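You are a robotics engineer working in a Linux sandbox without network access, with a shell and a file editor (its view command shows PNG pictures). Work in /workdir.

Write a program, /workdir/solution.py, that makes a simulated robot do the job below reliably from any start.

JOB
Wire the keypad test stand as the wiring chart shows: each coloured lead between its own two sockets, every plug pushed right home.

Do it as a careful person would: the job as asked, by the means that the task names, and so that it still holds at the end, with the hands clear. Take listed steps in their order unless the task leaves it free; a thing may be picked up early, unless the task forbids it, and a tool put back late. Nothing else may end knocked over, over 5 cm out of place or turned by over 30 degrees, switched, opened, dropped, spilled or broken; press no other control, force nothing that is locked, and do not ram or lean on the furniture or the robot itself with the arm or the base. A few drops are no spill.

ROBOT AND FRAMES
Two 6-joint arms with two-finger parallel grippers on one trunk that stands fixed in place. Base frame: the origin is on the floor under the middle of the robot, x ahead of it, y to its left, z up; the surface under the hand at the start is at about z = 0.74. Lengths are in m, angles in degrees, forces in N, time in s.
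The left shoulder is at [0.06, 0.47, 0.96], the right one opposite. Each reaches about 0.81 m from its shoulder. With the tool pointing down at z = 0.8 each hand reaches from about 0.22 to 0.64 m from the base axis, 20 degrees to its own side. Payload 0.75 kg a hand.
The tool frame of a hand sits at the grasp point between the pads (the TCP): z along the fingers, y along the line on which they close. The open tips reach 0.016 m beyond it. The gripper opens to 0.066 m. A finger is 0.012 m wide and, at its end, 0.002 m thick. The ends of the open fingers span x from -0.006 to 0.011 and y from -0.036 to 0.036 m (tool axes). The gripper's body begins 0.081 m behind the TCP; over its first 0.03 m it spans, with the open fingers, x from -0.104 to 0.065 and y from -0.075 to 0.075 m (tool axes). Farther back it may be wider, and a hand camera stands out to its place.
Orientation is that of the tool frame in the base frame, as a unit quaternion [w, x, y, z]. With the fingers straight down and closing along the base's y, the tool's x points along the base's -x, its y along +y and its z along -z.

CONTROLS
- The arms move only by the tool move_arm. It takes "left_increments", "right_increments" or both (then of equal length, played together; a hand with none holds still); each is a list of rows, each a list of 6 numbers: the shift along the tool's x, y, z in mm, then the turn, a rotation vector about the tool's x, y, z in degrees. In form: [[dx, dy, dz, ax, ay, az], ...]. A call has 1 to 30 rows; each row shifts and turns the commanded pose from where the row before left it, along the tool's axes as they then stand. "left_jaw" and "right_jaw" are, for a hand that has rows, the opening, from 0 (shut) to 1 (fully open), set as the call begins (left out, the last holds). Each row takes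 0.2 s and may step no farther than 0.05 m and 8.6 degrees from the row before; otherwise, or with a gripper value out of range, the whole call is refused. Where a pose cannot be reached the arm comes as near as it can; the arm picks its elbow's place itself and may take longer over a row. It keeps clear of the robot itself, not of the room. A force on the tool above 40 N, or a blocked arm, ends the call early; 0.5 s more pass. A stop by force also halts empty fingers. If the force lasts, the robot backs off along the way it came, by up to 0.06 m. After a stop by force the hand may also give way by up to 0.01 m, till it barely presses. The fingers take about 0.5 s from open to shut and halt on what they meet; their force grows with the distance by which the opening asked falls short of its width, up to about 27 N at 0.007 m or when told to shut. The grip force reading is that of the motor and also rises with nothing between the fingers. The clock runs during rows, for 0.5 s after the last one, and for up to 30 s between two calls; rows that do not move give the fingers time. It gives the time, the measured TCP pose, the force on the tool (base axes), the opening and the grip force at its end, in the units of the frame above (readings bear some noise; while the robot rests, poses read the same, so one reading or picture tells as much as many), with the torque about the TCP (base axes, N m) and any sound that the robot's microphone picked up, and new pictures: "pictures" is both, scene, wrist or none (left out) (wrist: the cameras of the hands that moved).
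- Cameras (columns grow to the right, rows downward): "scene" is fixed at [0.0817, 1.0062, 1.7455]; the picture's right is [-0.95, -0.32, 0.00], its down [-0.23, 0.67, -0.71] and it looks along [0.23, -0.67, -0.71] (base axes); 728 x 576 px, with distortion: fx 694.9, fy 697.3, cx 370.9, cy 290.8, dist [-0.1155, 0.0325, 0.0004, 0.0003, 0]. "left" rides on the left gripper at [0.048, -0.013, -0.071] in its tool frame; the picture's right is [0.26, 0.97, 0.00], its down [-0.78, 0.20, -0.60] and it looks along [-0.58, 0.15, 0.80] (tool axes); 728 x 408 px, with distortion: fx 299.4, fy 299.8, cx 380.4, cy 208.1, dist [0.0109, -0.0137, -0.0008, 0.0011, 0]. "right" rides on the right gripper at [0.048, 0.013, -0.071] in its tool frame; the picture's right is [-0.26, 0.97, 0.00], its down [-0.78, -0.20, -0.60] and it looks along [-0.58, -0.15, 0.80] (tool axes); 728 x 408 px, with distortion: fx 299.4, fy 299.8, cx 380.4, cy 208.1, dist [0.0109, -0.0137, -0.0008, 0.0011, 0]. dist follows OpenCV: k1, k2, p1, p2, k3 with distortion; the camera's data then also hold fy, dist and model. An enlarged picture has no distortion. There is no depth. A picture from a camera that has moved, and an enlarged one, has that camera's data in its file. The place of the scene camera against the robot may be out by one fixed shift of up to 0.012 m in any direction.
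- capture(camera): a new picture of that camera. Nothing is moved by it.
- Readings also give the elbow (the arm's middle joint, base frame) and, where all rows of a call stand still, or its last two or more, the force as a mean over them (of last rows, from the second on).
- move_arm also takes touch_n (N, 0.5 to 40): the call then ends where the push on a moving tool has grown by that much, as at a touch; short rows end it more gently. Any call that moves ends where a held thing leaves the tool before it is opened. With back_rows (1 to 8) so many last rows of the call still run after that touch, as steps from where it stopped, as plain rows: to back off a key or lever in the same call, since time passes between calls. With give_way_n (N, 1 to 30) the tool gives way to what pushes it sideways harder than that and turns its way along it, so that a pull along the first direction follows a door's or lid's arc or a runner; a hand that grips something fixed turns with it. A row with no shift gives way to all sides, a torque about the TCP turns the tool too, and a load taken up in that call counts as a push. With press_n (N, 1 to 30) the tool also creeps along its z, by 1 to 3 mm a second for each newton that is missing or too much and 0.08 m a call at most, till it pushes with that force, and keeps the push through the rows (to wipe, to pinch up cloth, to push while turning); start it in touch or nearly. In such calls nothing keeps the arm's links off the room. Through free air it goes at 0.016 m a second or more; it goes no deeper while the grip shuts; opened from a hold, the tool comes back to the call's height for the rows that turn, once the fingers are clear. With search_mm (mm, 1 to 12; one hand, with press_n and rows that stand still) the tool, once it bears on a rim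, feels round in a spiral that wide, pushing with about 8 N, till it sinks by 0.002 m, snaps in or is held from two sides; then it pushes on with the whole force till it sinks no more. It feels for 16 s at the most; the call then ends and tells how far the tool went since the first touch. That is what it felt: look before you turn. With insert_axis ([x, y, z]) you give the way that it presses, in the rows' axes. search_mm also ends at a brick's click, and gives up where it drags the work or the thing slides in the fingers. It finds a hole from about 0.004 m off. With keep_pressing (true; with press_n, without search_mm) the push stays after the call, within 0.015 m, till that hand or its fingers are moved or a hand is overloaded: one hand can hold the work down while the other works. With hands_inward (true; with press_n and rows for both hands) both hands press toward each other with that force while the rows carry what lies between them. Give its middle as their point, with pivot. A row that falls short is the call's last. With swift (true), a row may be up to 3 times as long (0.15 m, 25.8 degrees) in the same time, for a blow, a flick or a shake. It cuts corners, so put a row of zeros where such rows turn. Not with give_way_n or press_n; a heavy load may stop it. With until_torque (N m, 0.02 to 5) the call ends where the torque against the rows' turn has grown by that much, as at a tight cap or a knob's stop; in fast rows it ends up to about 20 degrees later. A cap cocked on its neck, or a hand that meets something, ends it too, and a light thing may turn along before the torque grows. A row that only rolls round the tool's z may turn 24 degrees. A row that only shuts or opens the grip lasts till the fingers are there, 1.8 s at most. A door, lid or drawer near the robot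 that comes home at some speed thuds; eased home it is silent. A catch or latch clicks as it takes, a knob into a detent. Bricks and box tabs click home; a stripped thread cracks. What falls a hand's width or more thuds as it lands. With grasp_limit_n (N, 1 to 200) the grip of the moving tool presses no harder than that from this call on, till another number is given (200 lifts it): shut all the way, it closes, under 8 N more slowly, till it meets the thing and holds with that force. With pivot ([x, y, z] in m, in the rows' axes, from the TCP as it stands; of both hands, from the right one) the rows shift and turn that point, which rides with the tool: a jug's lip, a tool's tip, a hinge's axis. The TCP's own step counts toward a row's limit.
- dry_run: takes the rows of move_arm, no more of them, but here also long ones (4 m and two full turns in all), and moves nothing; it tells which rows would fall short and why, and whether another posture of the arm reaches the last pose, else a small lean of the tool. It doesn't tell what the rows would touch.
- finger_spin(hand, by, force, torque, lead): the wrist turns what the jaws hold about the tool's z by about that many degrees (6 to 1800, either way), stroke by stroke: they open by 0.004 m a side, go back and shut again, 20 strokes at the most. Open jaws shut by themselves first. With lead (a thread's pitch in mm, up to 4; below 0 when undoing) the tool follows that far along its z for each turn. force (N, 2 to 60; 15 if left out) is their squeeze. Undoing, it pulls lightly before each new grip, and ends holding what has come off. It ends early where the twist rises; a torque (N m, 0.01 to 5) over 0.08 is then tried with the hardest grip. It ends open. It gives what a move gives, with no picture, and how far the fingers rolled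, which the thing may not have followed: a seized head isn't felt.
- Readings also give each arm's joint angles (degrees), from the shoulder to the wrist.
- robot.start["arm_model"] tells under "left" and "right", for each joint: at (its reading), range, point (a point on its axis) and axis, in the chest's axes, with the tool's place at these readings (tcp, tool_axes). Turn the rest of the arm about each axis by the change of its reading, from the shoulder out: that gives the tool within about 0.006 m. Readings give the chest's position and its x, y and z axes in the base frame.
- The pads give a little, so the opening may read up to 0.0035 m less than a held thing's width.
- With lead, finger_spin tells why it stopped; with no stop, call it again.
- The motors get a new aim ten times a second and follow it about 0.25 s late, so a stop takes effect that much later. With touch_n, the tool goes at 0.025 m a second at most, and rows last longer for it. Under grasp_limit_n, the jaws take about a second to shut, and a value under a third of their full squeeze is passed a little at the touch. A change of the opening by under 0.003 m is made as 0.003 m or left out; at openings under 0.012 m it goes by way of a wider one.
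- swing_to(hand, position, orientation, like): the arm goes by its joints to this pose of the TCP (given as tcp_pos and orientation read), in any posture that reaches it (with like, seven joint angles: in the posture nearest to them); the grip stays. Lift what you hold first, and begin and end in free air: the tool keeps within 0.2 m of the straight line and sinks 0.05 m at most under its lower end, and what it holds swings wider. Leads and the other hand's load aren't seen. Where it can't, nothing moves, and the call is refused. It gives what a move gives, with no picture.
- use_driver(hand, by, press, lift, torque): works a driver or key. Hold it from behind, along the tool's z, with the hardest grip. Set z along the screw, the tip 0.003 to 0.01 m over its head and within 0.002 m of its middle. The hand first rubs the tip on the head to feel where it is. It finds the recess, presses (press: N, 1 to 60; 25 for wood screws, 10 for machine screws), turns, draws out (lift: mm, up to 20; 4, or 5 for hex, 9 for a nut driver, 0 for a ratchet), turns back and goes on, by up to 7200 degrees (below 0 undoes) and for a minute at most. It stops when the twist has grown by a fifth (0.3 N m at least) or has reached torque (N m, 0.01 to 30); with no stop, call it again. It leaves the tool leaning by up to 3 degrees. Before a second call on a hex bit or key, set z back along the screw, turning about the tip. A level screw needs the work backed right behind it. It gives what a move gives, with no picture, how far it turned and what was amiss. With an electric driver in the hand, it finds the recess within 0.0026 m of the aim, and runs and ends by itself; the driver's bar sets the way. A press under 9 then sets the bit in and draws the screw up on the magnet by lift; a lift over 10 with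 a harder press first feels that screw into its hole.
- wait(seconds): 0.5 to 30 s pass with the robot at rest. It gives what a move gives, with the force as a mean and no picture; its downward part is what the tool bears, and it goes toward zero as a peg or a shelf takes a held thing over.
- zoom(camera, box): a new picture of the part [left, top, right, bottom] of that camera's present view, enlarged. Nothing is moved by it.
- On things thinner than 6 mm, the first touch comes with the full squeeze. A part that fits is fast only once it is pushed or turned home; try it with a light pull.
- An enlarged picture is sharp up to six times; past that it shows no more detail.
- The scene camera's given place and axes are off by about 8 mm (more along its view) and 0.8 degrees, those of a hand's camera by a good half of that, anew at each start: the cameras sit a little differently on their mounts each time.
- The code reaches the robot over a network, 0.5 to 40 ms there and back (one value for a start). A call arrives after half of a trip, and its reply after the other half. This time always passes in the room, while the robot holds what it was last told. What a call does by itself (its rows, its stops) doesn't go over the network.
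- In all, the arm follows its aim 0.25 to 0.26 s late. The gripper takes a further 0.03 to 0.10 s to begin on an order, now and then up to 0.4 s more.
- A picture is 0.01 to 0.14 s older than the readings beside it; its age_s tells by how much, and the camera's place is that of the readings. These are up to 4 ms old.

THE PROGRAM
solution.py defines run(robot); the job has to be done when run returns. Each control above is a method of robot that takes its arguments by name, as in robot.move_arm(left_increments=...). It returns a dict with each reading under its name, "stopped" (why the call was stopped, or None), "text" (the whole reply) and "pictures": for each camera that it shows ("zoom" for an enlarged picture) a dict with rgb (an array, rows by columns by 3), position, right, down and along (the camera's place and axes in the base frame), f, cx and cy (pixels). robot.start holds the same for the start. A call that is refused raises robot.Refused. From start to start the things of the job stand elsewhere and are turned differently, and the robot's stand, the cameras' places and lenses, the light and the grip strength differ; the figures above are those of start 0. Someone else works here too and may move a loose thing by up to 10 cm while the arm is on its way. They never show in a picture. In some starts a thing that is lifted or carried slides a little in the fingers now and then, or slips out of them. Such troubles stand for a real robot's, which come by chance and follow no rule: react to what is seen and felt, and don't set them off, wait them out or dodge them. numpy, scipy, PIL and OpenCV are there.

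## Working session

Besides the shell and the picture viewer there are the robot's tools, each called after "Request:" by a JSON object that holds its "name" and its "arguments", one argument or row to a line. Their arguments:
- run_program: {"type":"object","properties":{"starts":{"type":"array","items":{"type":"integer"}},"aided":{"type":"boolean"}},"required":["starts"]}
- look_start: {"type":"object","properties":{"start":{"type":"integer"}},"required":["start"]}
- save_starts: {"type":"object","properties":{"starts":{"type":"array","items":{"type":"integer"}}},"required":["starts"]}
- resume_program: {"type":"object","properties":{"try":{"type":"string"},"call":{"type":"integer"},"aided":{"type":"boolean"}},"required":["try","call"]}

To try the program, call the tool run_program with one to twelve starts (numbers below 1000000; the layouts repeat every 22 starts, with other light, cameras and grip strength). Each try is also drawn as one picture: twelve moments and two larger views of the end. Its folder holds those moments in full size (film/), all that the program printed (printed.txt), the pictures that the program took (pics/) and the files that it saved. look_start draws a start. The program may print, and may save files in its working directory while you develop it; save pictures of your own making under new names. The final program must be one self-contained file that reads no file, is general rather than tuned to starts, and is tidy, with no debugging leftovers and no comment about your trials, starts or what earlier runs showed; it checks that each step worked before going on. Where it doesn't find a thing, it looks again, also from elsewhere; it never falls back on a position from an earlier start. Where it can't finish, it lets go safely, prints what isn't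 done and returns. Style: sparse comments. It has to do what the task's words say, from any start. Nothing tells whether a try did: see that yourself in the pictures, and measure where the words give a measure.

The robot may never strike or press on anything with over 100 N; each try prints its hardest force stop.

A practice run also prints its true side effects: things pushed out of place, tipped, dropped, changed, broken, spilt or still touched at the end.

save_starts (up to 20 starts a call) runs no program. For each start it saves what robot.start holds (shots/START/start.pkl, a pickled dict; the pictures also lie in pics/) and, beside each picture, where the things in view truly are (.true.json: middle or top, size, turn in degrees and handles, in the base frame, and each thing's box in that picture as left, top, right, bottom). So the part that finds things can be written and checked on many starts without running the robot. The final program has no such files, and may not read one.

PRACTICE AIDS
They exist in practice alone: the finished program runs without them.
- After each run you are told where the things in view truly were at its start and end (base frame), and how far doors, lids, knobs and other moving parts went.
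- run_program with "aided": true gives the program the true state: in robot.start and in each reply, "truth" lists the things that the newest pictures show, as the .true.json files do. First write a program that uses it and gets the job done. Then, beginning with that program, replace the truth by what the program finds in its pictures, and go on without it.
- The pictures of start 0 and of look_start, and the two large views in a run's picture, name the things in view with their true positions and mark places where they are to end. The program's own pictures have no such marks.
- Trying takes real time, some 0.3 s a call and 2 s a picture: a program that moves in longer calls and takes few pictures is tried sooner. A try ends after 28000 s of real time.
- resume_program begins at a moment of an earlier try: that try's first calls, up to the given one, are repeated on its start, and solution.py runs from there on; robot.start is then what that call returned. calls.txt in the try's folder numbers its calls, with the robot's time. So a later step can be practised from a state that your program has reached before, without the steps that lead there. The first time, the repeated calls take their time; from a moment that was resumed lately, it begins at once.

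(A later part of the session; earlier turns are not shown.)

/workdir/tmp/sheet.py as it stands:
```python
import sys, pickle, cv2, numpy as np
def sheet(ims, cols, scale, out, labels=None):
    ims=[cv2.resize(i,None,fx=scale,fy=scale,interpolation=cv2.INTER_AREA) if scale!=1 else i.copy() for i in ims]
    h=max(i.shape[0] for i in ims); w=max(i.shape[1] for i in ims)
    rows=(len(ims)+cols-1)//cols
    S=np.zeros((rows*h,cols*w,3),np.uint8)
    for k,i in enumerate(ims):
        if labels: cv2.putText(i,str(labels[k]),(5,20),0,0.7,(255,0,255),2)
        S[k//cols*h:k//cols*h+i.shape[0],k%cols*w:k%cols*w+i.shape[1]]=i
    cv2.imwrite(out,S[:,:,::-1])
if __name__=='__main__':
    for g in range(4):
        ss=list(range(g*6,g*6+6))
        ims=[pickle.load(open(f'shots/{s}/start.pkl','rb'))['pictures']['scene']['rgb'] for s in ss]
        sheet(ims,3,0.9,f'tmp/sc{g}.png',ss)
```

```bash
cd /workdir; cat dev/main.py; cat tmp/lib.py
```

```text
class Failed(Exception):
    pass

class Job:
    def __init__(self, robot):
        self.stand = np.array([0.5, 0.08, 0.74, 0])
        self.arms = [Arm(robot, name, self.stand) for name in ('left', 'right')]
        self.views, self.wiring, self.plugged, self.reaches = [], {}, set(), {}
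        self.lying = {colour: [] for colour in COLOURS}
        self.false, self.out = [], set(self.arms)

    def use(self, arm):
        for other in [a for a in self.arms if a in self.out and a is not arm]:
            other.forget()
            other.move((np.array([0.28, 0.38 * other.side, 1.0]) - self.stand[:3], tool_axes()), step=0.048)
        self.out = {arm}
        return arm

    # Finding the stand, the chart and the plugs

    def refit(self):
        def cost(x):
            self.stand[:] = x[:4]
            for arm, offset in zip(self.arms, x[4:].reshape(2, 6)):
                arm.offset = offset.copy()
            e = [[(x[2] - 0.74) / 0.003, x[3] / 3], (x[4:].reshape(2, 6) / np.radians([0.5, 0.5, 0.5, 2.5, 2.5, 2.5])).ravel()]
            for arm, q, seen, angle in self.views:
                cam = arm.camera(q=q)
                e += [(cam.p - seen.p) / 0.0015, rotation_vector(cam.R @ seen.R.T) / angle]
            return np.concatenate(e)
        for arm in self.arms:
            arm.forget()
        x = np.concatenate([self.stand] + [arm.offset for arm in self.arms])
        e = cost(least_squares(cost, x, loss='soft_l1', f_scale=2, x_scale='jac', max_nfev=6).x)
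        say('refit', self.stand, [np.degrees(a.offset).round(2).tolist() for a in self.arms], 'last', (e[-6:] * ([1.5] * 3 + [np.degrees(self.views[-1][3])] * 3)).round(1))

    def socket_view(self, arm, pose):
        arm.forget()
        pic = arm.move(pose, jaw=0, step=0.048, rest=2, look=True)
        found = find_sockets(arm.camera(pic))
        say('found', list(found))
        if len(found) < 7:
            return False
        cam, error = pose_from_sockets(arm.camera(pic), found)
        if error > 2:
            return False
        ids = sorted(found)
        zooms = [arm.zoom(SOCKETS[group], 22, cam) for group in (ids[:len(ids) // 2], ids[len(ids) // 2:])]
        cam, count = fit_rings(cam, [(z, arm.unhidden(z)) for z in zooms], ids, SOCKETS[ids].mean(0), np.array([0.01] * 3 + [0.1] * 3))
        if count < 150:
            return False
        self.views.append((arm, arm.q, cam, 0.007))
        self.refit()
        return True

    def calibrate(self, arm):
        s = self.use(arm).side
        for y, z, opening in ((0.13, 0.24, 0.04), (0.05, 0.3, 0.034), (0.2, 0.3, 0.046)):
            arm.move(([-0.1, s * y, z], tool_axes(-14 * s, 45)), jaw=opening, step=0.048)
            if arm.calibrate_mount(arm.picture([215, 80, 535, 260])):
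                break
        else:
            raise Failed('the %s camera could not be calibrated' % arm.name)
        good = 0
        for x, y, z, yaw, tilt in ((-0.15, 0.08, 0.2, 14, 30), (-0.13, 0.02, 0.15, 22, 36), (-0.2, 0.06, 0.22, 10, 38),
                                   (-0.09, 0.1, 0.22, 20, 24), (-0.14, 0.2, 0.24, 30, 30), (-0.14, -0.04, 0.24, 0, 32)):
            good += self.socket_view(arm, ([x, s * y, z], tool_axes(-s * yaw, tilt)))
            if good == 2:
                return
        if not good:
            raise Failed('the sockets were not found')

    def read_wiring(self, arm):
        for x, y, z, tilt in ((-0.13, 0.06, 0.4, 46), (-0.08, 0.0, 0.38, 44), (-0.1, 0.12, 0.36, 52)):
            self.use(arm).move(([x, arm.side * y, z], tool_axes(-10 * arm.side, tilt)), jaw=0, step=0.048)
            wiring = read_chart(arm.camera(arm.zoom([[0.25, 0.3, 0.21], [0.25, -0.32, 0.21]], 10)))
            say('wiring', wiring)
            if wiring:
                return wiring
        raise Failed('the wiring chart could not be read')

    def table_mask(self, arm, cam):
        usable = arm.unhidden(cam.pic)
        for lo, hi in BOXES[:2] + [plug_box(s) for s in self.plugged]:
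            corners = np.array([[x, y, max(z, 0)] for x in (lo[0], hi[0]) for y in (lo[1], hi[1]) for z in (lo[2], hi[2])])
            cv2.fillConvexPoly(usable, cv2.convexHull(np.clip(cam.px(corners), -9000, 9000).round().astype(np.int32)), 0)
        return usable

    def plugs_in(self, arm, pic, colour, centre, reach):
        cam = arm.camera(pic)
        grid = table_grid(max(centre[0] - reach, -0.32), min(centre[0] + reach, 0.2), max(centre[1] - reach, -0.49), centre[1] + reach)
        found = find_plugs(cam, colour, grid, self.table_mask(arm, cam))
        say('   plugs', colour, [(round(f[0], 2), f[1][:2].round(3).tolist(), round(heading(f[2]))) for f in found])
        return [(score, c + axis * BODY_L / 2, axis) for score, c, axis in found
                if score > 0.75 and all(np.linalg.norm(c - f) > 0.02 for k, f in self.false if k == colour)]

    def overview(self, centre, colours, arm=None):
        def options():
            for a in [arm] if arm else self.arms:
                for tilt in (-15, 0, 12):
                    R = tool_axes(0, tilt)
                    pose = np.r_[centre[:2], 0] - R @ [-0.105, 0, 0.18], R
                    yield min(strain(a, *pose), 50) + (tilt + 15) / 20 + 2 * (a not in self.out), a, pose
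        _, arm, pose = min(options(), key=lambda o: o[0])
        self.use(arm).forget()
        pic = arm.move(pose, jaw=0.066, step=0.048, rest=1, look=True)
        return {colour: self.plugs_in(arm, pic, colour, centre, 0.26) for colour in colours}

    def survey(self, arm, places):
        for y in places:
            for colour, found in self.overview(np.array([-0.08, y]), COLOURS, arm).items():
                self.lying[colour] = distinct(self.lying[colour] + found)[:2]

    def open_sockets(self, colour):
        return [s for s in sorted(self.wiring) if self.wiring[s] == colour and s not in self.plugged]

    def search(self, colour):
        wanted = len(self.open_sockets(colour))
        places = [np.mean([o for _, o, _ in self.lying[colour]], 0)[:2]] if self.lying[colour] else []
        last = places[0] if places else SOCKETS[self.open_sockets(colour)[0], :2]
        sweep = [np.array([x, y]) for x, ys in ((-0.1, (0.42, 0.25, 0.08, -0.09, -0.26)), (0.03, (0.36, -0.33))) for y in ys]
        found = []
        for k, place in enumerate(places + sorted(sweep, key=lambda p: np.linalg.norm(p - last))):
            found = distinct(self.overview(place, [colour])[colour] + found)[:wanted]
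            if sum(f[0] > 0.9 for f in found) == wanted or (found and k >= 1):
                break
        self.lying[colour] = found
        return found

    # Choosing

    def reach(self, arm, socket, tilt):
        near = frozenset(s for s in self.plugged if abs(s - socket) == 1)
        if (arm, socket, tilt, near) not in self.reaches:
            self.reaches[arm, socket, tilt, near] = best_roll(arm, nominal_hold(tilt), socket, near)
        return self.reaches[arm, socket, tilt, near][0]

    def ways(self, origin, axis, socket, arms=None):
        out = []
        for arm in arms or self.arms:
            for tilt in TILTS:
                cost = pick_cost(arm, origin, axis, tilt, self.plugged)
                if cost < np.inf:
                    out += [(cost + self.reach(arm, socket, tilt), arm, tilt, True), (cost + DETOUR, arm, tilt, False)]
        return sorted(out, key=lambda w: w[0])

    def choose(self, colour, plugs):
        sockets, options = self.open_sockets(colour), []
        if len(plugs) == 2:
            left = frame(unit(plugs[0][2] + plugs[1][2] + FORWARD * 0.1))[:, 1]
            plugs = sorted(plugs, key=lambda f: -f[1] @ left)
            pairs = [(plugs[k], sockets[k], 3 * ((SOCKET_Y[sockets[k]] - plugs[1 - k][1][1]) * (1 - 2 * k) < 0.01)) for k in (0, 1)]
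        else:
            pairs = [(plugs[0], s, 0) for s in sockets]
        for (score, origin, axis), socket, crossing in pairs:
            for cost, *way in self.ways(origin, axis, socket)[:1]:
                options.append((0.3 * cost + crossing + 5 * np.linalg.norm(origin - SOCKETS[socket]) + 5 * max(0, 1.1 - score), origin, axis, socket, *way))
        say('   options', [(round(o[0], 2), o[1][:2].round(3).tolist(), o[3], o[4].name, o[5], o[6]) for o in options])
        if not options:
            raise Failed('no %s plug can be reached' % colour)
        return min(options, key=lambda o: o[0])[1:]

    def next_colour(self, tries):
        def covers(colour):
            ys = SOCKET_Y[[s for s in self.wiring if self.wiring[s] == colour]]
            others = [o for c in COLOURS if c != colour and self.open_sockets(c) for _, o, _ in self.lying[c]]
            return sum(np.clip((0.045 - abs(o[1] - ys).min()) / 0.02, 0, 1) + 0.3 * (ys.min() < o[1] < ys.max()) for o in others)
        todo = [c for c in COLOURS if self.open_sockets(c) and tries[c] < 8]
        return min(todo, key=lambda c: (tries[c] // 3, len(self.open_sockets(c)), covers(c) + 0.8 * (self.arm_for(c) not in self.out)), default=None)

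    def arm_for(self, colour):
        return self.arms[int(SOCKET_Y[self.open_sockets(colour)].mean() + self.stand[1] < 0.03)]

    # Handling a plug

    def pick(self, arm, colour, origin, axis, tilt):
        self.use(arm)
        for first in (True, False, False):
            pose = grip_pose(origin, axis, tilt)
            pic = arm.move(*[backed(pose, d) for d in (0.1, HOVER)[not first:]], jaw=0.04, step=0.04, rest=1, look=True)
            found = self.plugs_in(arm, pic, colour, origin, 0.075)
            if not found:
                self.false.append((colour, origin - axis * BODY_L / 2))
                raise Failed('the %s plug is not where it was seen' % colour)
            _, seen, axis_seen = min(found, key=lambda f: np.linalg.norm(f[1] - origin))
            near = np.linalg.norm(seen - origin) < 0.016 and axis_seen @ axis > 0.96
            origin, axis = seen, axis_seen
            if pick_cost(arm, origin, axis, tilt, self.plugged) == np.inf:
                raise Failed('the %s plug has to be taken another way' % colour)
            if near:
                break
        zoom = arm.zoom([origin + axis * PIN_L, origin - axis * (BODY_L + 0.01)], 30)
        cam, usable = arm.camera(zoom), arm.unhidden(zoom)
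        fit = fit_plug(cam, colour, origin, axis, plug_prior(origin, axis, [0.004, 0.004, 0.003], [0.1, 0.05]), usable)
        if fit and fit['good'].sum() > 60:
            origin, axis = fit['origin'], fit['axis']
        masks = clutter(cam, usable)
        blocked, grip, opening = min((obstruction(cam, masks, colour, origin, axis, g, o) + abs(g - 0.018) * 12 + (OPENING - o) * 10, g, o)
                                     for g in (0.014, 0.016, 0.018, 0.021, 0.024) for o in (0.021, OPENING))
        say('   pick', origin.round(4), axis.round(3), fit and (fit['good'].sum(), len(fit['good'])), 'blocked %.2f' % blocked, grip, opening)
        pose = grip_pose(origin, axis, tilt, grip)
        arm.creep(backed(pose, 0.016), jaw=opening, step=0.012, rest=0)
        arm.creep(backed(pose, -0.001), step=0.006, rest=0)
        if (arm.pose()[0] - pose[0])[2] > 0.001:
            arm.creep(backed(pose, -0.002), rest=0)
        arm.send(STILL, jaw=0)
        held = in_tool(arm.pose(), origin, axis)
        say('   closed', arm.opening, arm.reply[arm.name + '_grasp_force'], (arm.pose()[0] - pose[0]) * 1000)
        if not 0.009 < arm.opening < 0.0142:
            raise Failed('the %s plug was missed' % colour)
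        return held[0] * [1, 0, 1], unit(held[1] * [1, 0, 1])

    def carry(self, arm, *poses):
        p, R = arm.pose()
        way = [(p + [-0.008, 0, 0.014], R), (p + [-0.016, 0, CARRY_Z - 0.01], R)]
        if p[0] > -0.06:
            way.append((np.r_[-0.085, way[-1][0][1:]], R))
        arm.move(*way, *poses, step=0.024)
        if arm.opening < 0.009:
            raise Failed('the plug slipped out')

    def let_go(self, arm):
        arm.send(arm.rows(arm.q + arm.slack, 0.012))
        p, R = backed(arm.pose(), 0.045)
        arm.move((p, R), (np.r_[p[:2], max(p[2], 0.11)], R), jaw=max(arm.opening, 0.024), wait=2, step=0.025)

    def set_down(self, arm, colour, held, socket, tilt):
        start = arm.pose()[0]
        anchors = [SOCKETS[s] - [0.045, 0, 0] for s in self.plugged if self.wiring[s] == colour]
        others = [o - a * k for c in COLOURS if c != colour and self.open_sockets(c) for _, o, a in self.lying[c] for k in (0, 0.04, 0.09)]
        others += [SOCKETS[s] - [k, 0, 0] for s in self.plugged for k in (0.05, 0.09, 0.13)]
        spots = [np.array([x, SOCKET_Y[socket] + y, BODY_R]) for x in (-0.09, -0.13, -0.17) for y in np.arange(-0.06, 0.07, 0.03)]
        spots = [s for s in spots if all(np.linalg.norm(s - a) < 0.24 for a in anchors)]

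        def cost(spot):
            crowd = sum(max(0, 0.045 - np.linalg.norm((spot - FORWARD * 0.018 - o)[:2])) for o in others) * 60
            direct = [w[0] for w in self.ways(spot, FORWARD, socket) if w[3]]
            return crowd + min(direct, default=np.inf) + pick_cost(arm, spot, FORWARD, tilt, self.plugged) + 3 * np.linalg.norm(spot - start)
        spot = min(spots, key=cost)
        p, R = grip_pose(spot, FORWARD, tilt)
        say('   set down', spot, cost(spot))
        self.carry(arm, (p + [0, 0, CARRY_Z - 0.01], R), (p + [0, 0, 0.016], R))
        arm.creep((p + [0, 0, 0.001], R), step=0.006, rest=0)
        self.lying[colour] = [(1, spot, FORWARD)]
        self.let_go(arm)

    def held_plug(self, arm, zoom, colour, held):
        cam, usable, best = arm.in_hand(zoom), arm.unhidden(zoom), None
        grip = held[0] + held[1] * (TIP_X - held[0][0]) / held[1][0]
        for slide, pitch, rise in ((0, 0, 0), (0.006, 0, 0), (-0.006, 0, 0), (0, 13, 0), (0, -13, 0), (0, 0, 0.006)):
            spin = turn('y', pitch)
            origin, axis = (grip + spin @ (held[0] + held[1] * slide - grip) - [0, 0, rise]) * [1, 0, 1], unit(spin @ held[1] * [1, 0, 1])
            fit = fit_plug(cam, colour, origin, axis, plug_prior(origin, axis, [0.004, 0.0007, 0.003], [0.025, 0.12]), usable)
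            if fit and (best is None or fit['good'].sum() > best['good'].sum()):
                best = fit
            if best and best['good'].sum() > max(60, 0.85 * len(best['good'])):
                break
        say('   held', held[0] * 1000, held[1], '->', best and (best['origin'] * 1000, best['axis'], best['good'].sum(), len(best['good'])))
        return (best['origin'], best['axis']) if best and best['good'].sum() > 25 else held

    def sight(self, arm, colour, socket, held, pic):
        p, R = arm.pose()
        points = [p + R @ (held[0] - held[1] * (BODY_L + 0.008)), SOCKETS[socket] + [0, 0, 0.008]]
        zoom = arm.zoom(points, 24)
        cam, views = arm.camera(zoom), [(zoom, arm.unhidden(zoom))]
        shift, score = socket_shift(cam, socket, 0.01 if pic else 0.003)
        say('   shift', shift * 1000, score)
        if score < (0.5 if pic else 0.3):
            return None
        cam, count = fit_rings(cam.at(cam.R, cam.p - shift), views, [socket], SOCKETS[socket], np.array([0.004 if pic else 0.001, 0.003, 0.003] + [0.008] * 3))
        if count < 35:
            return None
        if pic:
            which = [s for s in range(11) if abs(SOCKET_Y[s] - SOCKET_Y[socket]) < 0.16]
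            cam = fit_rings(cam, views + [(pic, arm.unhidden(pic))], which, SOCKETS[socket], np.array([0.002] * 3 + [0.008] * 3))[0]
            self.views.append((arm, arm.q, cam, 0.015))
        arm.stands_at(cam)
        return self.held_plug(arm, zoom, colour, held)

    def tip(self, arm, held, socket):
        p, R = arm.pose()
        tip = p + R @ (held[0] + held[1] * PIN_L) - SOCKETS[socket]
        say('      tip', (tip * 1000).round(1), np.degrees(R @ held[1])[1:].round(1), 'F', arm.force, arm.heard,
            [(t['centre'], t['yaw'], t['tilt']) for t in arm.reply.get('truth', []) if t['name'].endswith('plug') and t['centre'][2] > 0.765 and abs(t['centre'][1] - self.stand[1] - SOCKET_Y[socket]) < 0.025])
        return tip

    def push(self, arm, held, socket, roll, lag, depth, force, sway=0):
        pose = socket_pose(held, socket, roll, depth)
        q = arm.joints(*pose, arm.q)[0]
        _, R, J = arm.fk(q + arm.offset)
        frame_turn = turn('z', self.stand[3]) @ arm.twist.T
        centring = np.clip((pose[0] - arm.pose()[0]) * [0, 1500, 1500], -2.5, 2.5)
        rows = []
        for y, z in [(0, 0)] + [(-1, 0), (0, -1), (1, 0), (0, 1), (0, 0)] * bool(sway):
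            F = frame_turn @ (centring + [force, 3 * sway * y, 3.5 * sway * z])
            M = np.cross(R @ held[0], frame_turn @ FORWARD * force) - [0, 0, 0.35 * sway * y]
            rows += (arm.rows(q + lag + J.T @ np.r_[F, M] / STIFFNESS, 0.01) + STILL * bool(y or z))[:]
        arm.send(rows)
        say('   push', force, sway, len(rows), 't', arm.reply['t'])
        return self.tip(arm, held, socket)[0]

    def insert(self, arm, colour, socket, held):
        roll = best_roll(arm, held, socket, self.plugged)[1]
        at = lambda depth, shift=0: (socket_pose(held, socket, roll, depth)[0] + shift, socket_pose(held, socket, roll, depth)[1])
        self.carry(arm, at(-0.04, [0, 0, 0.035]), at(-0.032))
        for aside in (0, 0, 0.005, -0.005, 0):
            pic = arm.creep(at(-0.021, [0, aside, 0]), look=True)
            seen = self.sight(arm, colour, socket, held, pic)
            if seen:
                held = seen
                self.tip(arm, held, socket)
                arm.creep(at(-0.009))
                seen = self.sight(arm, colour, socket, held, None)
                held = seen or held
                self.tip(arm, held, socket)
                arm.creep(at(-0.002), step=0.004, rest=0)
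                lag = arm.aim - arm.q
                self.tip(arm, held, socket)
                arm.creep(at(-0.0005), at(0.0035), step=0.004, rest=0)
                depth = self.tip(arm, held, socket)[0]
                for force, sway, least in ((9, 0, 0.001), (14, 0, 0.003), (19, 0, 0.004), (20, 1, 0), (24, 1, 0), (27, 1.4, 0)):
                    if depth < least or depth > PIN_L + 0.005:
                        break
                    depth = self.push(arm, held, socket, roll, lag, depth + 0.002, force, sway)
                    if 'snap' in arm.heard:
                        self.plugged.add(socket)
                        self.let_go(arm)
                        self.refit()
                        return
            arm.send(arm.rows(arm.q + arm.slack, 0.012))
            arm.move(at(-0.032), step=0.008)
        raise Failed('the %s plug would not go into its socket' % colour)

    def wire(self, colour):
        plugs = self.search(colour)
        if not plugs:
            self.false = []
            raise Failed('no loose %s plug was found' % colour)
        origin, axis, socket, arm, tilt, direct = self.choose(colour, plugs)
        held = self.pick(arm, colour, origin, axis, tilt)
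        self.lying[colour] = [f for f in plugs if f[1] is not origin] or plugs
        if direct:
            self.insert(arm, colour, socket, held)
        else:
            self.set_down(arm, colour, held, socket, tilt)

    def work(self):
        left, right = self.arms
        self.calibrate(right)
        self.survey(right, (-0.1, -0.3))
        self.calibrate(left)
        self.wiring = self.read_wiring(left)
        self.survey(left, (0.38, 0.14))
        tries = dict.fromkeys(COLOURS, 0)
        while colour := self.next_colour(tries):
            say('=====', colour, self.open_sockets(colour), 'call', self.arms[0].robot.n)
            try:
                self.wire(colour)
            except (Failed, Interrupted) as trouble:
                say('TROUBLE', trouble)
                tries[colour] += 1
                for arm in self.out:
                    self.let_go(arm)
            self.arms[0].robot.dump()
            if sum(tries.values()) > 5: break
        self.use(None)
        say('DONE', sorted(self.plugged), tries)

def run(robot):
    robot = Spy(robot)
    try:
        Job(robot).work()
    except Exception:
        say(traceback.format_exc())
    robot.dump()
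import pickle, sys, os, glob
import numpy as np
sys.path.insert(0,'/workdir/tmp')
from sheet import sheet
def load(*extra):
    g={}
    src=''.join(open('/workdir/dev/'+f).read() for f in ('vis.py','arm.py')+extra)
    exec(compile(src,'lib','exec'),g); g['say']=print
    np.set_printoptions(precision=4, suppress=True, linewidth=220)
    return g
import cv2
def replies(run):
    log=pickle.load(open(f'/workdir/runs/{run}/calls.pkl','rb'))
    files=[f for f in sorted(glob.glob(f'/workdir/runs/{run}/pics/*.png')) if not os.path.basename(f).startswith('000_')]
    for n,name,kw,r in log:
        for c,p in r.get('pictures',{}).items():
            k=next(i for i,f in enumerate(files) if f.endswith('_'+c+'.png'))
            p['file']=files.pop(k); p['n']=n
    return log
def rgb(p):
    if 'rgb' not in p: p['rgb']=cv2.imread(p['file'])[:,:,::-1].copy()
    return p
class Done(BaseException): pass
class Replay:
    class Refused(Exception): pass
    def __init__(s,run,stop=None):
        s.log=replies(run); s.n=0; s.stop=stop or len(s.log)
        f=f'/workdir/runs/{run}/start.pkl'
        s.start=pickle.load(open(f if os.path.exists(f) else '/workdir/shots/%s/start.pkl'%run.split('start')[1],'rb'))
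        s.start.setdefault('truth',[])
    def __getattr__(s,name):
        def call(**kw):
            if s.n>=s.stop: raise Done()
            n,nm,k,r=s.log[s.n]; s.n+=1
            if nm!=name: print('MISMATCH',n,nm,name); raise Done()
            for p in r.get('pictures',{}).values(): rgb(p)
            return r
        return call
```

Request:
{"name": "run_program", "arguments": {
  "starts": [0,7,14,15],
  "aided": true
}}

```text
start 0: the program ran to its end; ended at 283 s after 222 calls; force stops 1, the hardest at 40 N; side effects: none; picture: runs/013_start0/film.png
truly, at the start (base frame, m): black test lead middle [0.446, 0.431, 0.743]; black plug middle [0.536, 0.5, 0.746], turned -76.0 degrees; black plug middle [0.558, 0.413, 0.746], turned -76.0 degrees; red test lead middle [0.321, 0.253, 0.743]; red plug middle [0.435, 0.259, 0.746], turned -110.0 degrees; red plug middle [0.403, 0.174, 0.746], turned -110.0 degrees; green test lead middle [0.33, 0.057, 0.743]; green plug middle [0.433, 0.106, 0.746], turned -88.0 degrees; green plug middle [0.437, 0.016, 0.746], turned -88.0 degrees; yellow test lead middle [0.33, -0.1, 0.744]; yellow plug middle [0.417, -0.028, 0.746], turned -71.0 degrees; yellow plug middle [0.443, -0.108, 0.747], turned -74.0 degrees; blue test lead middle [0.38, -0.187, 0.743]; blue plug middle [0.494, -0.193, 0.746], turned -116.0 degrees; blue plug middle [0.454, -0.273, 0.746], turned -115.0 degrees
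truly, at the end (base frame, m): black test lead middle [0.412, 0.182, 0.773]; black plug middle [0.488, 0.275, 0.776], turned -90.0 degrees; black plug middle [0.49, 0.085, 0.776], turned -90.0 degrees; red test lead middle [0.393, 0.241, 0.759]; red plug middle [0.49, 0.317, 0.776], turned -90.0 degrees; red plug middle [0.49, 0.169, 0.776], turned -90.0 degrees; green test lead middle [0.34, 0.086, 0.743]; green plug middle [0.449, 0.127, 0.746], turned -94.0 degrees; green plug middle [0.437, 0.016, 0.746], turned -102.0 degrees; yellow test lead middle [0.384, -0.035, 0.76]; yellow plug middle [0.486, 0.001, 0.776], turned -89.0 degrees; yellow plug middle [0.488, -0.063, 0.776], turned -90.0 degrees; blue test lead middle [0.38, -0.187, 0.743]; blue plug middle [0.494, -0.193, 0.746], turned -116.0 degrees; blue plug middle [0.454, -0.273, 0.746], turned -115.0 degrees; red test weight middle [0.33, 0.575, 0.748], turned -90.0 degrees

start 7: the program ran to its end; ended at 255 s after 177 calls; force stops 0; side effects: none; picture: runs/013_start7/film.png
truly, at the start (base frame, m): black test lead middle [0.412, 0.409, 0.743]; black plug middle [0.506, 0.473, 0.746], turned -79.0 degrees; black plug middle [0.523, 0.384, 0.746], turned -79.0 degrees; red test lead middle [0.323, 0.207, 0.743]; red plug middle [0.425, 0.255, 0.746], turned -88.0 degrees; red plug middle [0.428, 0.165, 0.746], turned -88.0 degrees; green test lead middle [0.315, 0.039, 0.743]; green plug middle [0.405, 0.11, 0.746], turned -75.0 degrees; green plug middle [0.428, 0.023, 0.746], turned -75.0 degrees; yellow test lead middle [0.337, -0.103, 0.743]; yellow plug middle [0.429, -0.036, 0.746], turned -77.0 degrees; yellow plug middle [0.449, -0.123, 0.746], turned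 -77.0 degrees; blue test lead middle [0.265, -0.162, 0.744]; blue plug middle [0.377, -0.177, 0.747], turned -120.0 degrees; blue plug middle [0.333, -0.255, 0.746], turned -123.0 degrees
truly, at the end (base frame, m): black test lead middle [0.395, 0.18, 0.763]; black plug middle [0.489, 0.275, 0.776], turned -90.0 degrees; black plug middle [0.49, 0.085, 0.776], turned -90.0 degrees; red test lead middle [0.391, 0.238, 0.759]; red plug middle [0.49, 0.317, 0.776], turned -90.0 degrees; red plug middle [0.49, 0.169, 0.776], turned -90.0 degrees; green test lead middle [0.387, 0.182, 0.758]; green plug middle [0.49, 0.233, 0.776], turned -90.0 degrees; green plug middle [0.488, 0.127, 0.776], turned -90.0 degrees; yellow test lead middle [0.337, -0.103, 0.743]; yellow plug middle [0.429, -0.036, 0.746], turned -77.0 degrees; yellow plug middle [0.449, -0.123, 0.746], turned -77.0 degrees; blue test lead middle [0.265, -0.162, 0.744]; blue plug middle [0.377, -0.177, 0.747], turned -120.0 degrees; blue plug middle [0.333, -0.255, 0.746], turned -123.0 degrees; red test weight middle [0.33, 0.575, 0.748], turned -90.0 degrees

start 14: the program ran to its end; ended at 185 s after 141 calls; force stops 3, the hardest at 43 N; side effects: none; picture: runs/013_start14/film.png
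truly, at the start (base frame, m): black test lead middle [0.277, 0.367, 0.743]; black plug middle [0.386, 0.402, 0.746], turned -96.0 degrees; black plug middle [0.377, 0.312, 0.746], turned -96.0 degrees; red test lead middle [0.283, 0.133, 0.743]; red plug middle [0.371, 0.205, 0.746], turned -74.0 degrees; red plug middle [0.395, 0.118, 0.746], turned -74.0 degrees; green test lead middle [0.248, -0.009, 0.743]; green plug middle [0.337, 0.062, 0.746], turned -75.0 degrees; green plug middle [0.36, -0.024, 0.746], turned -75.0 degrees; yellow test lead middle [0.25, -0.113, 0.743]; yellow plug middle [0.361, -0.088, 0.746], turned -100.0 degrees; yellow plug middle [0.345, -0.177, 0.746], turned -100.0 degrees; blue test lead middle [0.253, -0.346, 0.743]; blue plug middle [0.307, -0.246, 0.746], turned -52.0 degrees; blue plug middle [0.363, -0.317, 0.746], turned -52.0 degrees; wiring chart middle [0.715, -0.086, 0.873], turned -96.0 degrees
truly, at the end (base frame, m): black test lead middle [0.277, 0.367, 0.743]; black plug middle [0.386, 0.402, 0.746], turned -96.0 degrees; black plug middle [0.377, 0.312, 0.746], turned -96.0 degrees; red test lead middle [0.341, 0.192, 0.758]; red plug middle [0.44, 0.267, 0.776], turned -90.0 degrees; red plug middle [0.44, 0.119, 0.776], turned -90.0 degrees; green test lead middle [0.337, 0.132, 0.758]; green plug middle [0.44, 0.183, 0.776], turned -90.0 degrees; green plug middle [0.438, 0.077, 0.776], turned -91.0 degrees; yellow test lead middle [0.25, -0.113, 0.743]; yellow plug middle [0.361, -0.088, 0.746], turned -100.0 degrees; yellow plug middle [0.345, -0.177, 0.746], turned -100.0 degrees; blue test lead middle [0.253, -0.346, 0.743]; blue plug middle [0.307, -0.246, 0.746], turned -52.0 degrees; blue plug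 middle [0.363, -0.317, 0.746], turned -52.0 degrees; red test weight middle [0.28, 0.525, 0.748], turned -90.0 degrees

start 15: the program ran to its end; ended at 384 s after 301 calls; force stops 0; side effects: none; picture: runs/013_start15/film.png
truly, at the start (base frame, m): black test lead middle [0.487, 0.468, 0.743]; black plug middle [0.575, 0.54, 0.746], turned -74.0 degrees; black plug middle [0.6, 0.453, 0.746], turned -74.0 degrees; red test lead middle [0.318, 0.201, 0.744]; red plug middle [0.432, 0.218, 0.746], turned -104.0 degrees; red plug middle [0.407, 0.131, 0.747], turned -104.0 degrees; green test lead middle [0.384, 0.132, 0.743]; green plug middle [0.492, 0.167, 0.746], turned -95.0 degrees; green plug middle [0.485, 0.078, 0.746], turned -95.0 degrees; yellow test lead middle [0.351, -0.03, 0.743]; yellow plug middle [0.452, 0.022, 0.746], turned -86.0 degrees; yellow plug middle [0.459, -0.068, 0.746], turned -86.0 degrees; blue test lead middle [0.361, -0.158, 0.743]; blue plug middle [0.472, -0.134, 0.746], turned -101.0 degrees; blue plug middle [0.455, -0.222, 0.746], turned -101.0 degrees; red test weight middle [0.38, 0.625, 0.748], turned -90.0 degrees
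truly, at the end (base frame, m): black test lead middle [0.421, 0.202, 0.751]; black plug middle [0.54, 0.135, 0.776], turned -90.0 degrees; red test lead middle [0.441, 0.294, 0.759]; red plug middle [0.54, 0.367, 0.776], turned -90.0 degrees; red plug middle [0.54, 0.219, 0.776], turned -90.0 degrees; green test lead middle [0.438, 0.231, 0.76]; green plug middle [0.54, 0.283, 0.776], turned -90.0 degrees; green plug middle [0.54, 0.177, 0.776], turned -90.0 degrees; yellow test lead middle [0.434, 0.021, 0.759]; yellow plug middle [0.54, 0.051, 0.776], turned -90.0 degrees; yellow plug middle [0.535, -0.013, 0.776], turned -89.0 degrees; blue test lead middle [0.361, -0.158, 0.743]; blue plug middle [0.472, -0.134, 0.746], turned -101.0 degrees; blue plug middle [0.455, -0.222, 0.746], turned -101.0 degrees; red test weight middle [0.38, 0.625, 0.748], turned -90.0 degrees; blue test weight middle [0.46, 0.66, 0.75], turned -90.0 degrees
```

```bash
cd /workdir; for s in 0 7 14 15; do echo "--- $s"; grep -nE "=====|TROUBLE|DONE|Traceback|Error|UNREACH|#[0-9]+ " runs/013_start$s/say.txt | grep -v "snap'\]" | cut -c1-210; done
```

```text
--- 0
49:===== red [0, 3] call 24
86:===== red [0] call 43
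123:===== black [1, 5] call 62
159:===== black [1] call 81
178:TROUBLE the black plug was missed
180:===== black [1] call 94
235:  #123 move_arm ['stops so far: 1, the hardest at 40 N', 'stopped in row 12 (left hand): the force on the tool passed its limit at 40 N (the readings are from after the stop); the commanded pose is now the 
236:TROUBLE stopped in row 12 (left hand): the force on the tool passed its limit at 40 N (the readings are from after the stop); the commanded pose is now the measured one
237:  #124 move_arm ['stops so far: 1, the hardest at 40 N']
238:  #125 move_arm ['stops so far: 1, the hardest at 40 N']
240:===== black [1] call 125
241:  #126 move_arm ['stops so far: 1, the hardest at 40 N']
244:  #127 move_arm ['stops so far: 1, the hardest at 40 N']
247:  #128 move_arm ['stops so far: 1, the hardest at 40 N']
251:  #129 move_arm ['stops so far: 1, the hardest at 40 N']
254:TROUBLE the black plug is not where it was seen
255:  #130 move_arm ['stops so far: 1, the hardest at 40 N']
256:  #131 move_arm ['stops so far: 1, the hardest at 40 N']
258:===== green [2, 4] call 131
259:  #132 move_arm ['stops so far: 1, the hardest at 40 N']
262:  #133 move_arm ['stops so far: 1, the hardest at 40 N']
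266:  #134 move_arm ['stops so far: 1, the hardest at 40 N']
270:  #136 move_arm ['stops so far: 1, the hardest at 40 N']
272:  #137 move_arm ['stops so far: 1, the hardest at 40 N']
274:  #138 move_arm ['stops so far: 1, the hardest at 40 N']
276:  #139 move_arm ['stops so far: 1, the hardest at 40 N']
278:  #140 move_arm ['stops so far: 1, the hardest at 40 N']
285:  #142 move_arm ['stops so far: 1, the hardest at 40 N']
291:  #144 move_arm ['stops so far: 1, the hardest at 40 N']
294:  #145 move_arm ['stops so far: 1, the hardest at 40 N']
297:  #146 move_arm ['stops so far: 1, the hardest at 40 N']
298:  #147 move_arm ['stops so far: 1, the hardest at 40 N']
300:  #148 move_arm ['stops so far: 1, the hardest at 40 N']
307:  #150 move_arm ['stops so far: 1, the hardest at 40 N']
313:  #152 move_arm ['stops so far: 1, the hardest at 40 N']
316:  #153 move_arm ['stops so far: 1, the hardest at 40 N']
319:  #154 move_arm ['stops so far: 1, the hardest at 40 N']
320:  #155 move_arm ['stops so far: 1, the hardest at 40 N']
322:  #156 move_arm ['stops so far: 1, the hardest at 40 N']
329:  #158 move_arm ['stops so far: 1, the hardest at 40 N']
335:  #160 move_arm ['stops so far: 1, the hardest at 40 N']
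338:  #161 move_arm ['stops so far: 1, the hardest at 40 N']
341:  #162 move_arm ['stops so far: 1, the hardest at 40 N']
342:  #163 move_arm ['stops so far: 1, the hardest at 40 N']
344:  #164 move_arm ['stops so far: 1, the hardest at 40 N']
351:  #166 move_arm ['stops so far: 1, the hardest at 40 N']
357:  #168 move_arm ['stops so far: 1, the hardest at 40 N']
360:  #169 move_arm ['stops so far: 1, the hardest at 40 N']
363:  #170 move_arm ['stops so far: 1, the hardest at 40 N']
364:  #171 move_arm ['stops so far: 1, the hardest at 40 N']
366:  #172 move_arm ['stops so far: 1, the hardest at 40 N']
373:  #174 move_arm ['stops so far: 1, the hardest at 40 N']
379:  #176 move_arm ['stops so far: 1, the hardest at 40 N']
382:  #177 move_arm ['stops so far: 1, the hardest at 40 N']
385:  #178 move_arm ['stops so far: 1, the hardest at 40 N']
386:  #179 move_arm ['stops so far: 1, the hardest at 40 N']
388:TROUBLE the green plug would not go into its socket
389:  #180 move_arm ['stops so far: 1, the hardest at 40 N']
390:  #181 move_arm ['stops so far: 1, the hardest at 40 N']
392:===== yellow [7, 8] call 181
393:  #182 move_arm ['stops so far: 1, the hardest at 40 N']
397:  #183 move_arm ['stops so far: 1, the hardest at 40 N']
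399:  #184 move_arm ['stops so far: 1, the hardest at 40 N']
403:  #186 move_arm ['stops so far: 1, the hardest at 40 N']
405:  #187 move_arm ['stops so far: 1, the hardest at 40 N']
407:  #188 move_arm ['stops so far: 1, the hardest at 40 N']
409:  #189 move_arm ['stops so far: 1, the hardest at 40 N']
411:  #190 move_arm ['stops so far: 1, the hardest at 40 N']
418:  #192 move_arm ['stops so far: 1, the hardest at 40 N']
424:  #194 move_arm ['stops so far: 1, the hardest at 40 N']
427:  #195 move_arm ['stops so far: 1, the hardest at 40 N']
430:  #196 move_arm ['stops so far: 1, the hardest at 40 N']
433:  #197 move_arm ['stops so far: 1, the hardest at 40 N']
436:  #198 move_arm ['stops so far: 1, the hardest at 40 N']
439:  #199 move_arm ['stops so far: 2, the hardest at 40 N', 'stopped in row 5 (right hand): the arm was blocked; the commanded pose is now the measured one']
440:TROUBLE stopped in row 5 (right hand): the arm was blocked; the commanded pose is now the measured one
441:  #200 move_arm ['stops so far: 2, the hardest at 40 N']
442:  #201 move_arm ['stops so far: 2, the hardest at 40 N']
444:===== yellow [7, 8] call 201
445:  #202 move_arm ['stops so far: 2, the hardest at 40 N']
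448:  #203 move_arm ['stops so far: 2, the hardest at 40 N']
452:  #204 move_arm ['stops so far: 2, the hardest at 40 N']
456:  #206 move_arm ['stops so far: 2, the hardest at 40 N']
458:  #207 move_arm ['stops so far: 2, the hardest at 40 N']
460:  #208 move_arm ['stops so far: 2, the hardest at 40 N']
462:  #209 move_arm ['stops so far: 2, the hardest at 40 N']
464:  #210 move_arm ['stops so far: 2, the hardest at 40 N']
471:  #212 move_arm ['stops so far: 2, the hardest at 40 N']
477:  #214 move_arm ['stops so far: 2, the hardest at 40 N']
480:  #215 move_arm ['stops so far: 2, the hardest at 40 N']
483:  #216 move_arm ['stops so far: 2, the hardest at 40 N']
486:  #217 move_arm ['stops so far: 2, the hardest at 40 N']
489:  #218 move_arm ['stops so far: 2, the hardest at 40 N']
492:  #219 move_arm ['stops so far: 3, the hardest at 40 N', 'stopped in row 4 (right hand): the arm was blocked; the commanded pose is now the measured one']
493:TROUBLE stopped in row 4 (right hand): the arm was blocked; the commanded pose is now the measured one
494:  #220 move_arm ['stops so far: 3, the hardest at 40 N']
495:  #221 move_arm ['stops so far: 3, the hardest at 40 N']
497:  #222 move_arm ['stops so far: 3, the hardest at 40 N']
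499:DONE [0, 3, 5] {'black': 3, 'red': 0, 'yellow': 2, 'green': 1, 'blue': 0}
--- 7
49:===== red [0, 3] call 24
90:===== red [0] call 45
127:===== green [2, 4] call 64
166:===== green [4] call 84
200:  #102 move_arm ['stops so far: 1', 'stopped in row 11 (left hand): the arm was blocked; the commanded pose is now the measured one']
201:TROUBLE stopped in row 11 (left hand): the arm was blocked; the commanded pose is now the measured one
202:  #103 move_arm ['stops so far: 1']
203:  #104 move_arm ['stops so far: 1']
205:===== green [4] call 104
206:  #105 move_arm ['stops so far: 1']
209:  #106 move_arm ['stops so far: 1']
212:  #107 move_arm ['stops so far: 1']
216:  #108 move_arm ['stops so far: 1']
219:TROUBLE the green plug is not where it was seen
220:  #109 move_arm ['stops so far: 1']
221:  #110 move_arm ['stops so far: 1']
223:===== green [4] call 110
224:  #111 move_arm ['stops so far: 1']
227:  #112 move_arm ['stops so far: 1']
230:  #113 move_arm ['stops so far: 1']
233:  #114 move_arm ['stops so far: 1']
236:  #115 move_arm ['stops so far: 1']
238:  #116 move_arm ['stops so far: 1']
241:  #117 move_arm ['stops so far: 1']
243:  #118 move_arm ['stops so far: 1']
247:  #119 move_arm ['stops so far: 1']
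250:TROUBLE the green plug is not where it was seen
251:  #120 move_arm ['stops so far: 1']
252:  #121 move_arm ['stops so far: 1']
254:===== black [1, 5] call 121
255:  #122 move_arm ['stops so far: 1']
259:  #123 move_arm ['stops so far: 1']
263:  #125 move_arm ['stops so far: 1']
265:  #126 move_arm ['stops so far: 1']
267:  #127 move_arm ['stops so far: 1']
269:  #128 move_arm ['stops so far: 1']
271:  #129 move_arm ['stops so far: 1']
273:  #130 move_arm ['stops so far: 1']
280:  #132 move_arm ['stops so far: 1']
286:  #134 move_arm ['stops so far: 1']
289:  #135 move_arm ['stops so far: 1']
292:  #136 move_arm ['stops so far: 1']
295:  #137 move_arm ['stops so far: 1']
298:  #138 move_arm ['stops so far: 1']
301:  #139 move_arm ['stops so far: 1']
304:  #140 move_arm ['heard: snap', 'stops so far: 2', 'stopped in row 9 (left hand): the arm was blocked; the commanded pose is now the measured one']
305:TROUBLE stopped in row 9 (left hand): the arm was blocked; the commanded pose is now the measured one
306:  #141 move_arm ['stops so far: 2']
307:  #142 move_arm ['stops so far: 2']
309:===== black [1, 5] call 142
310:  #143 move_arm ['stops so far: 2']
313:  #144 move_arm ['stops so far: 2']
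316:  #145 move_arm ['stops so far: 2']
319:  #146 move_arm ['stops so far: 2']
323:  #147 move_arm ['stops so far: 2']
327:  #149 move_arm ['stops so far: 2']
329:  #150 move_arm ['stops so far: 2']
331:  #151 move_arm ['stops so far: 2']
333:  #152 move_arm ['stops so far: 2']
335:  #153 move_arm ['stops so far: 2']
337:  #154 move_arm ['stops so far: 2']
344:  #156 move_arm ['stops so far: 2']
350:  #158 move_arm ['stops so far: 2']
353:  #159 move_arm ['stops so far: 2']
356:  #160 move_arm ['stops so far: 2']
359:  #161 move_arm ['stops so far: 2']
362:  #162 move_arm ['stops so far: 2']
365:  #163 move_arm ['stops so far: 2']
368:  #164 move_arm ['heard: snap', 'stops so far: 2']
371:  #165 move_arm ['stops so far: 2']
372:  #166 move_arm ['stops so far: 2']
375:===== black [5] call 166
376:  #167 move_arm ['stops so far: 2']
379:  #168 move_arm ['stops so far: 2']
383:TROUBLE no black plug can be reached
384:  #169 move_arm ['stops so far: 2']
385:  #170 move_arm ['stops so far: 2']
387:===== black [5] call 170
388:  #171 move_arm ['stops so far: 2']
391:  #172 move_arm ['stops so far: 2']
394:  #173 move_arm ['stops so far: 2']
398:  #174 move_arm ['stops so far: 2']
401:TROUBLE the black plug is not where it was seen
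402:  #175 move_arm ['stops so far: 2']
403:  #176 move_arm ['stops so far: 2']
405:  #177 move_arm ['stops so far: 2']
407:DONE [0, 1, 2, 3] {'black': 3, 'red': 0, 'yellow': 0, 'green': 3, 'blue': 0}
--- 14
49:===== red [0, 3] call 24
84:===== red [0] call 42
121:===== green [2, 4] call 61
156:===== green [4] call 79
190:  #97 move_arm ['stops so far: 1', 'stopped in row 8 (left hand): the arm was blocked; the commanded pose is now the measured one']
191:TROUBLE stopped in row 8 (left hand): the arm was blocked; the commanded pose is now the measured one
192:  #98 move_arm ['stops so far: 1']
193:  #99 move_arm ['stops so far: 1']
195:===== green [4] call 99
196:  #100 move_arm ['stops so far: 1']
199:  #101 move_arm ['stops so far: 1']
202:  #102 move_arm ['stops so far: 1']
206:  #103 move_arm ['stops so far: 1']
209:TROUBLE the green plug is not where it was seen
210:  #104 move_arm ['stops so far: 1']
211:  #105 move_arm ['stops so far: 1']
213:===== green [4] call 105
214:  #106 move_arm ['stops so far: 1']
217:  #107 move_arm ['stops so far: 1']
220:  #108 move_arm ['stops so far: 1']
223:  #109 move_arm ['stops so far: 1']
226:  #110 move_arm ['stops so far: 1']
230:  #111 move_arm ['stops so far: 1']
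233:TROUBLE the green plug is not where it was seen
234:  #112 move_arm ['stops so far: 1']
235:  #113 move_arm ['stops so far: 1']
237:===== black [1, 5] call 113
238:  #114 move_arm ['stops so far: 1']
241:  #115 move_arm ['stops so far: 1']
245:  #116 move_arm ['stops so far: 1']
249:  #118 move_arm ['stops so far: 1']
251:  #119 move_arm ['stops so far: 1']
253:  #120 move_arm ['stops so far: 2, the hardest at 41 N', 'stopped in row 2 (left hand): the force on the tool passed its limit at 41 N (the readings are from after the stop); the commanded pose is now the m
254:TROUBLE stopped in row 2 (left hand): the force on the tool passed its limit at 41 N (the readings are from after the stop); the commanded pose is now the measured one
255:  #121 move_arm ['stops so far: 2, the hardest at 41 N']
256:  #122 move_arm ['stops so far: 2, the hardest at 41 N']
258:===== black [1, 5] call 122
259:  #123 move_arm ['stops so far: 2, the hardest at 41 N']
262:  #124 move_arm ['stops so far: 2, the hardest at 41 N']
266:  #125 move_arm ['stops so far: 2, the hardest at 41 N']
270:  #127 move_arm ['stops so far: 2, the hardest at 41 N']
272:  #128 move_arm ['stops so far: 2, the hardest at 41 N']
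274:  #129 move_arm ['stops so far: 3, the hardest at 43 N', 'stopped in row 2 (left hand): the force on the tool passed its limit at 43 N (the readings are from after the stop); the commanded pose is now the m
275:TROUBLE stopped in row 2 (left hand): the force on the tool passed its limit at 43 N (the readings are from after the stop); the commanded pose is now the measured one
276:  #130 move_arm ['stops so far: 3, the hardest at 43 N']
277:  #131 move_arm ['stops so far: 3, the hardest at 43 N']
279:===== black [1, 5] call 131
280:  #132 move_arm ['stops so far: 3, the hardest at 43 N']
283:  #133 move_arm ['stops so far: 3, the hardest at 43 N']
287:  #134 move_arm ['stops so far: 3, the hardest at 43 N']
291:  #136 move_arm ['stops so far: 3, the hardest at 43 N']
293:  #137 move_arm ['stops so far: 3, the hardest at 43 N']
295:  #138 move_arm ['stops so far: 4, the hardest at 43 N', 'stopped in row 2 (left hand): the force on the tool passed its limit at 42 N (the readings are from after the stop); the commanded pose is now the m
296:TROUBLE stopped in row 2 (left hand): the force on the tool passed its limit at 42 N (the readings are from after the stop); the commanded pose is now the measured one
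297:  #139 move_arm ['stops so far: 4, the hardest at 43 N']
298:  #140 move_arm ['stops so far: 4, the hardest at 43 N']
300:  #141 move_arm ['stops so far: 4, the hardest at 43 N']
302:DONE [0, 2, 3] {'black': 3, 'red': 0, 'yellow': 0, 'green': 3, 'blue': 0}
--- 15
8:UNREACHABLE right [-0.13, -0.02, 0.15] 0.03804978835749912
14:UNREACHABLE right [-0.09, -0.1, 0.22] 0.03473534973883125
20:UNREACHABLE right [-0.14, 0.04, 0.24] 0.13850537468332302
61:===== red [0, 3] call 32
96:===== red [3] call 50
144:===== black [1, 5] call 81
182:===== black [1] call 101
199:TROUBLE the black plug was missed
201:===== black [1] call 115
261:TROUBLE the black plug would not go into its socket
263:===== black [1] call 155
293:TROUBLE the black plug would not go into its socket
295:===== green [2, 4] call 186
354:===== green [4] call 221
405:===== yellow [7, 8] call 254
440:===== yellow [8] call 272
473:  #290 move_arm ['stops so far: 1', 'stopped in row 3 (right hand): the arm was blocked; the commanded pose is now the measured one']
474:TROUBLE stopped in row 3 (right hand): the arm was blocked; the commanded pose is now the measured one
475:  #291 move_arm ['stops so far: 1']
476:  #292 move_arm ['stops so far: 1']
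478:===== yellow [8] call 292
479:  #293 move_arm ['stops so far: 1']
482:  #294 move_arm ['stops so far: 1']
486:TROUBLE no yellow plug can be reached
487:  #295 move_arm ['stops so far: 1']
488:  #296 move_arm ['stops so far: 1']
490:===== yellow [8] call 296
491:  #297 move_arm ['stops so far: 1']
494:  #298 move_arm ['stops so far: 1']
498:TROUBLE no yellow plug can be reached
499:  #299 move_arm ['stops so far: 1']
500:  #300 move_arm ['stops so far: 1']
502:  #301 move_arm ['stops so far: 1']
504:DONE [0, 2, 3, 4, 5, 7] {'black': 3, 'red': 0, 'yellow': 3, 'green': 0, 'blue': 0}
```

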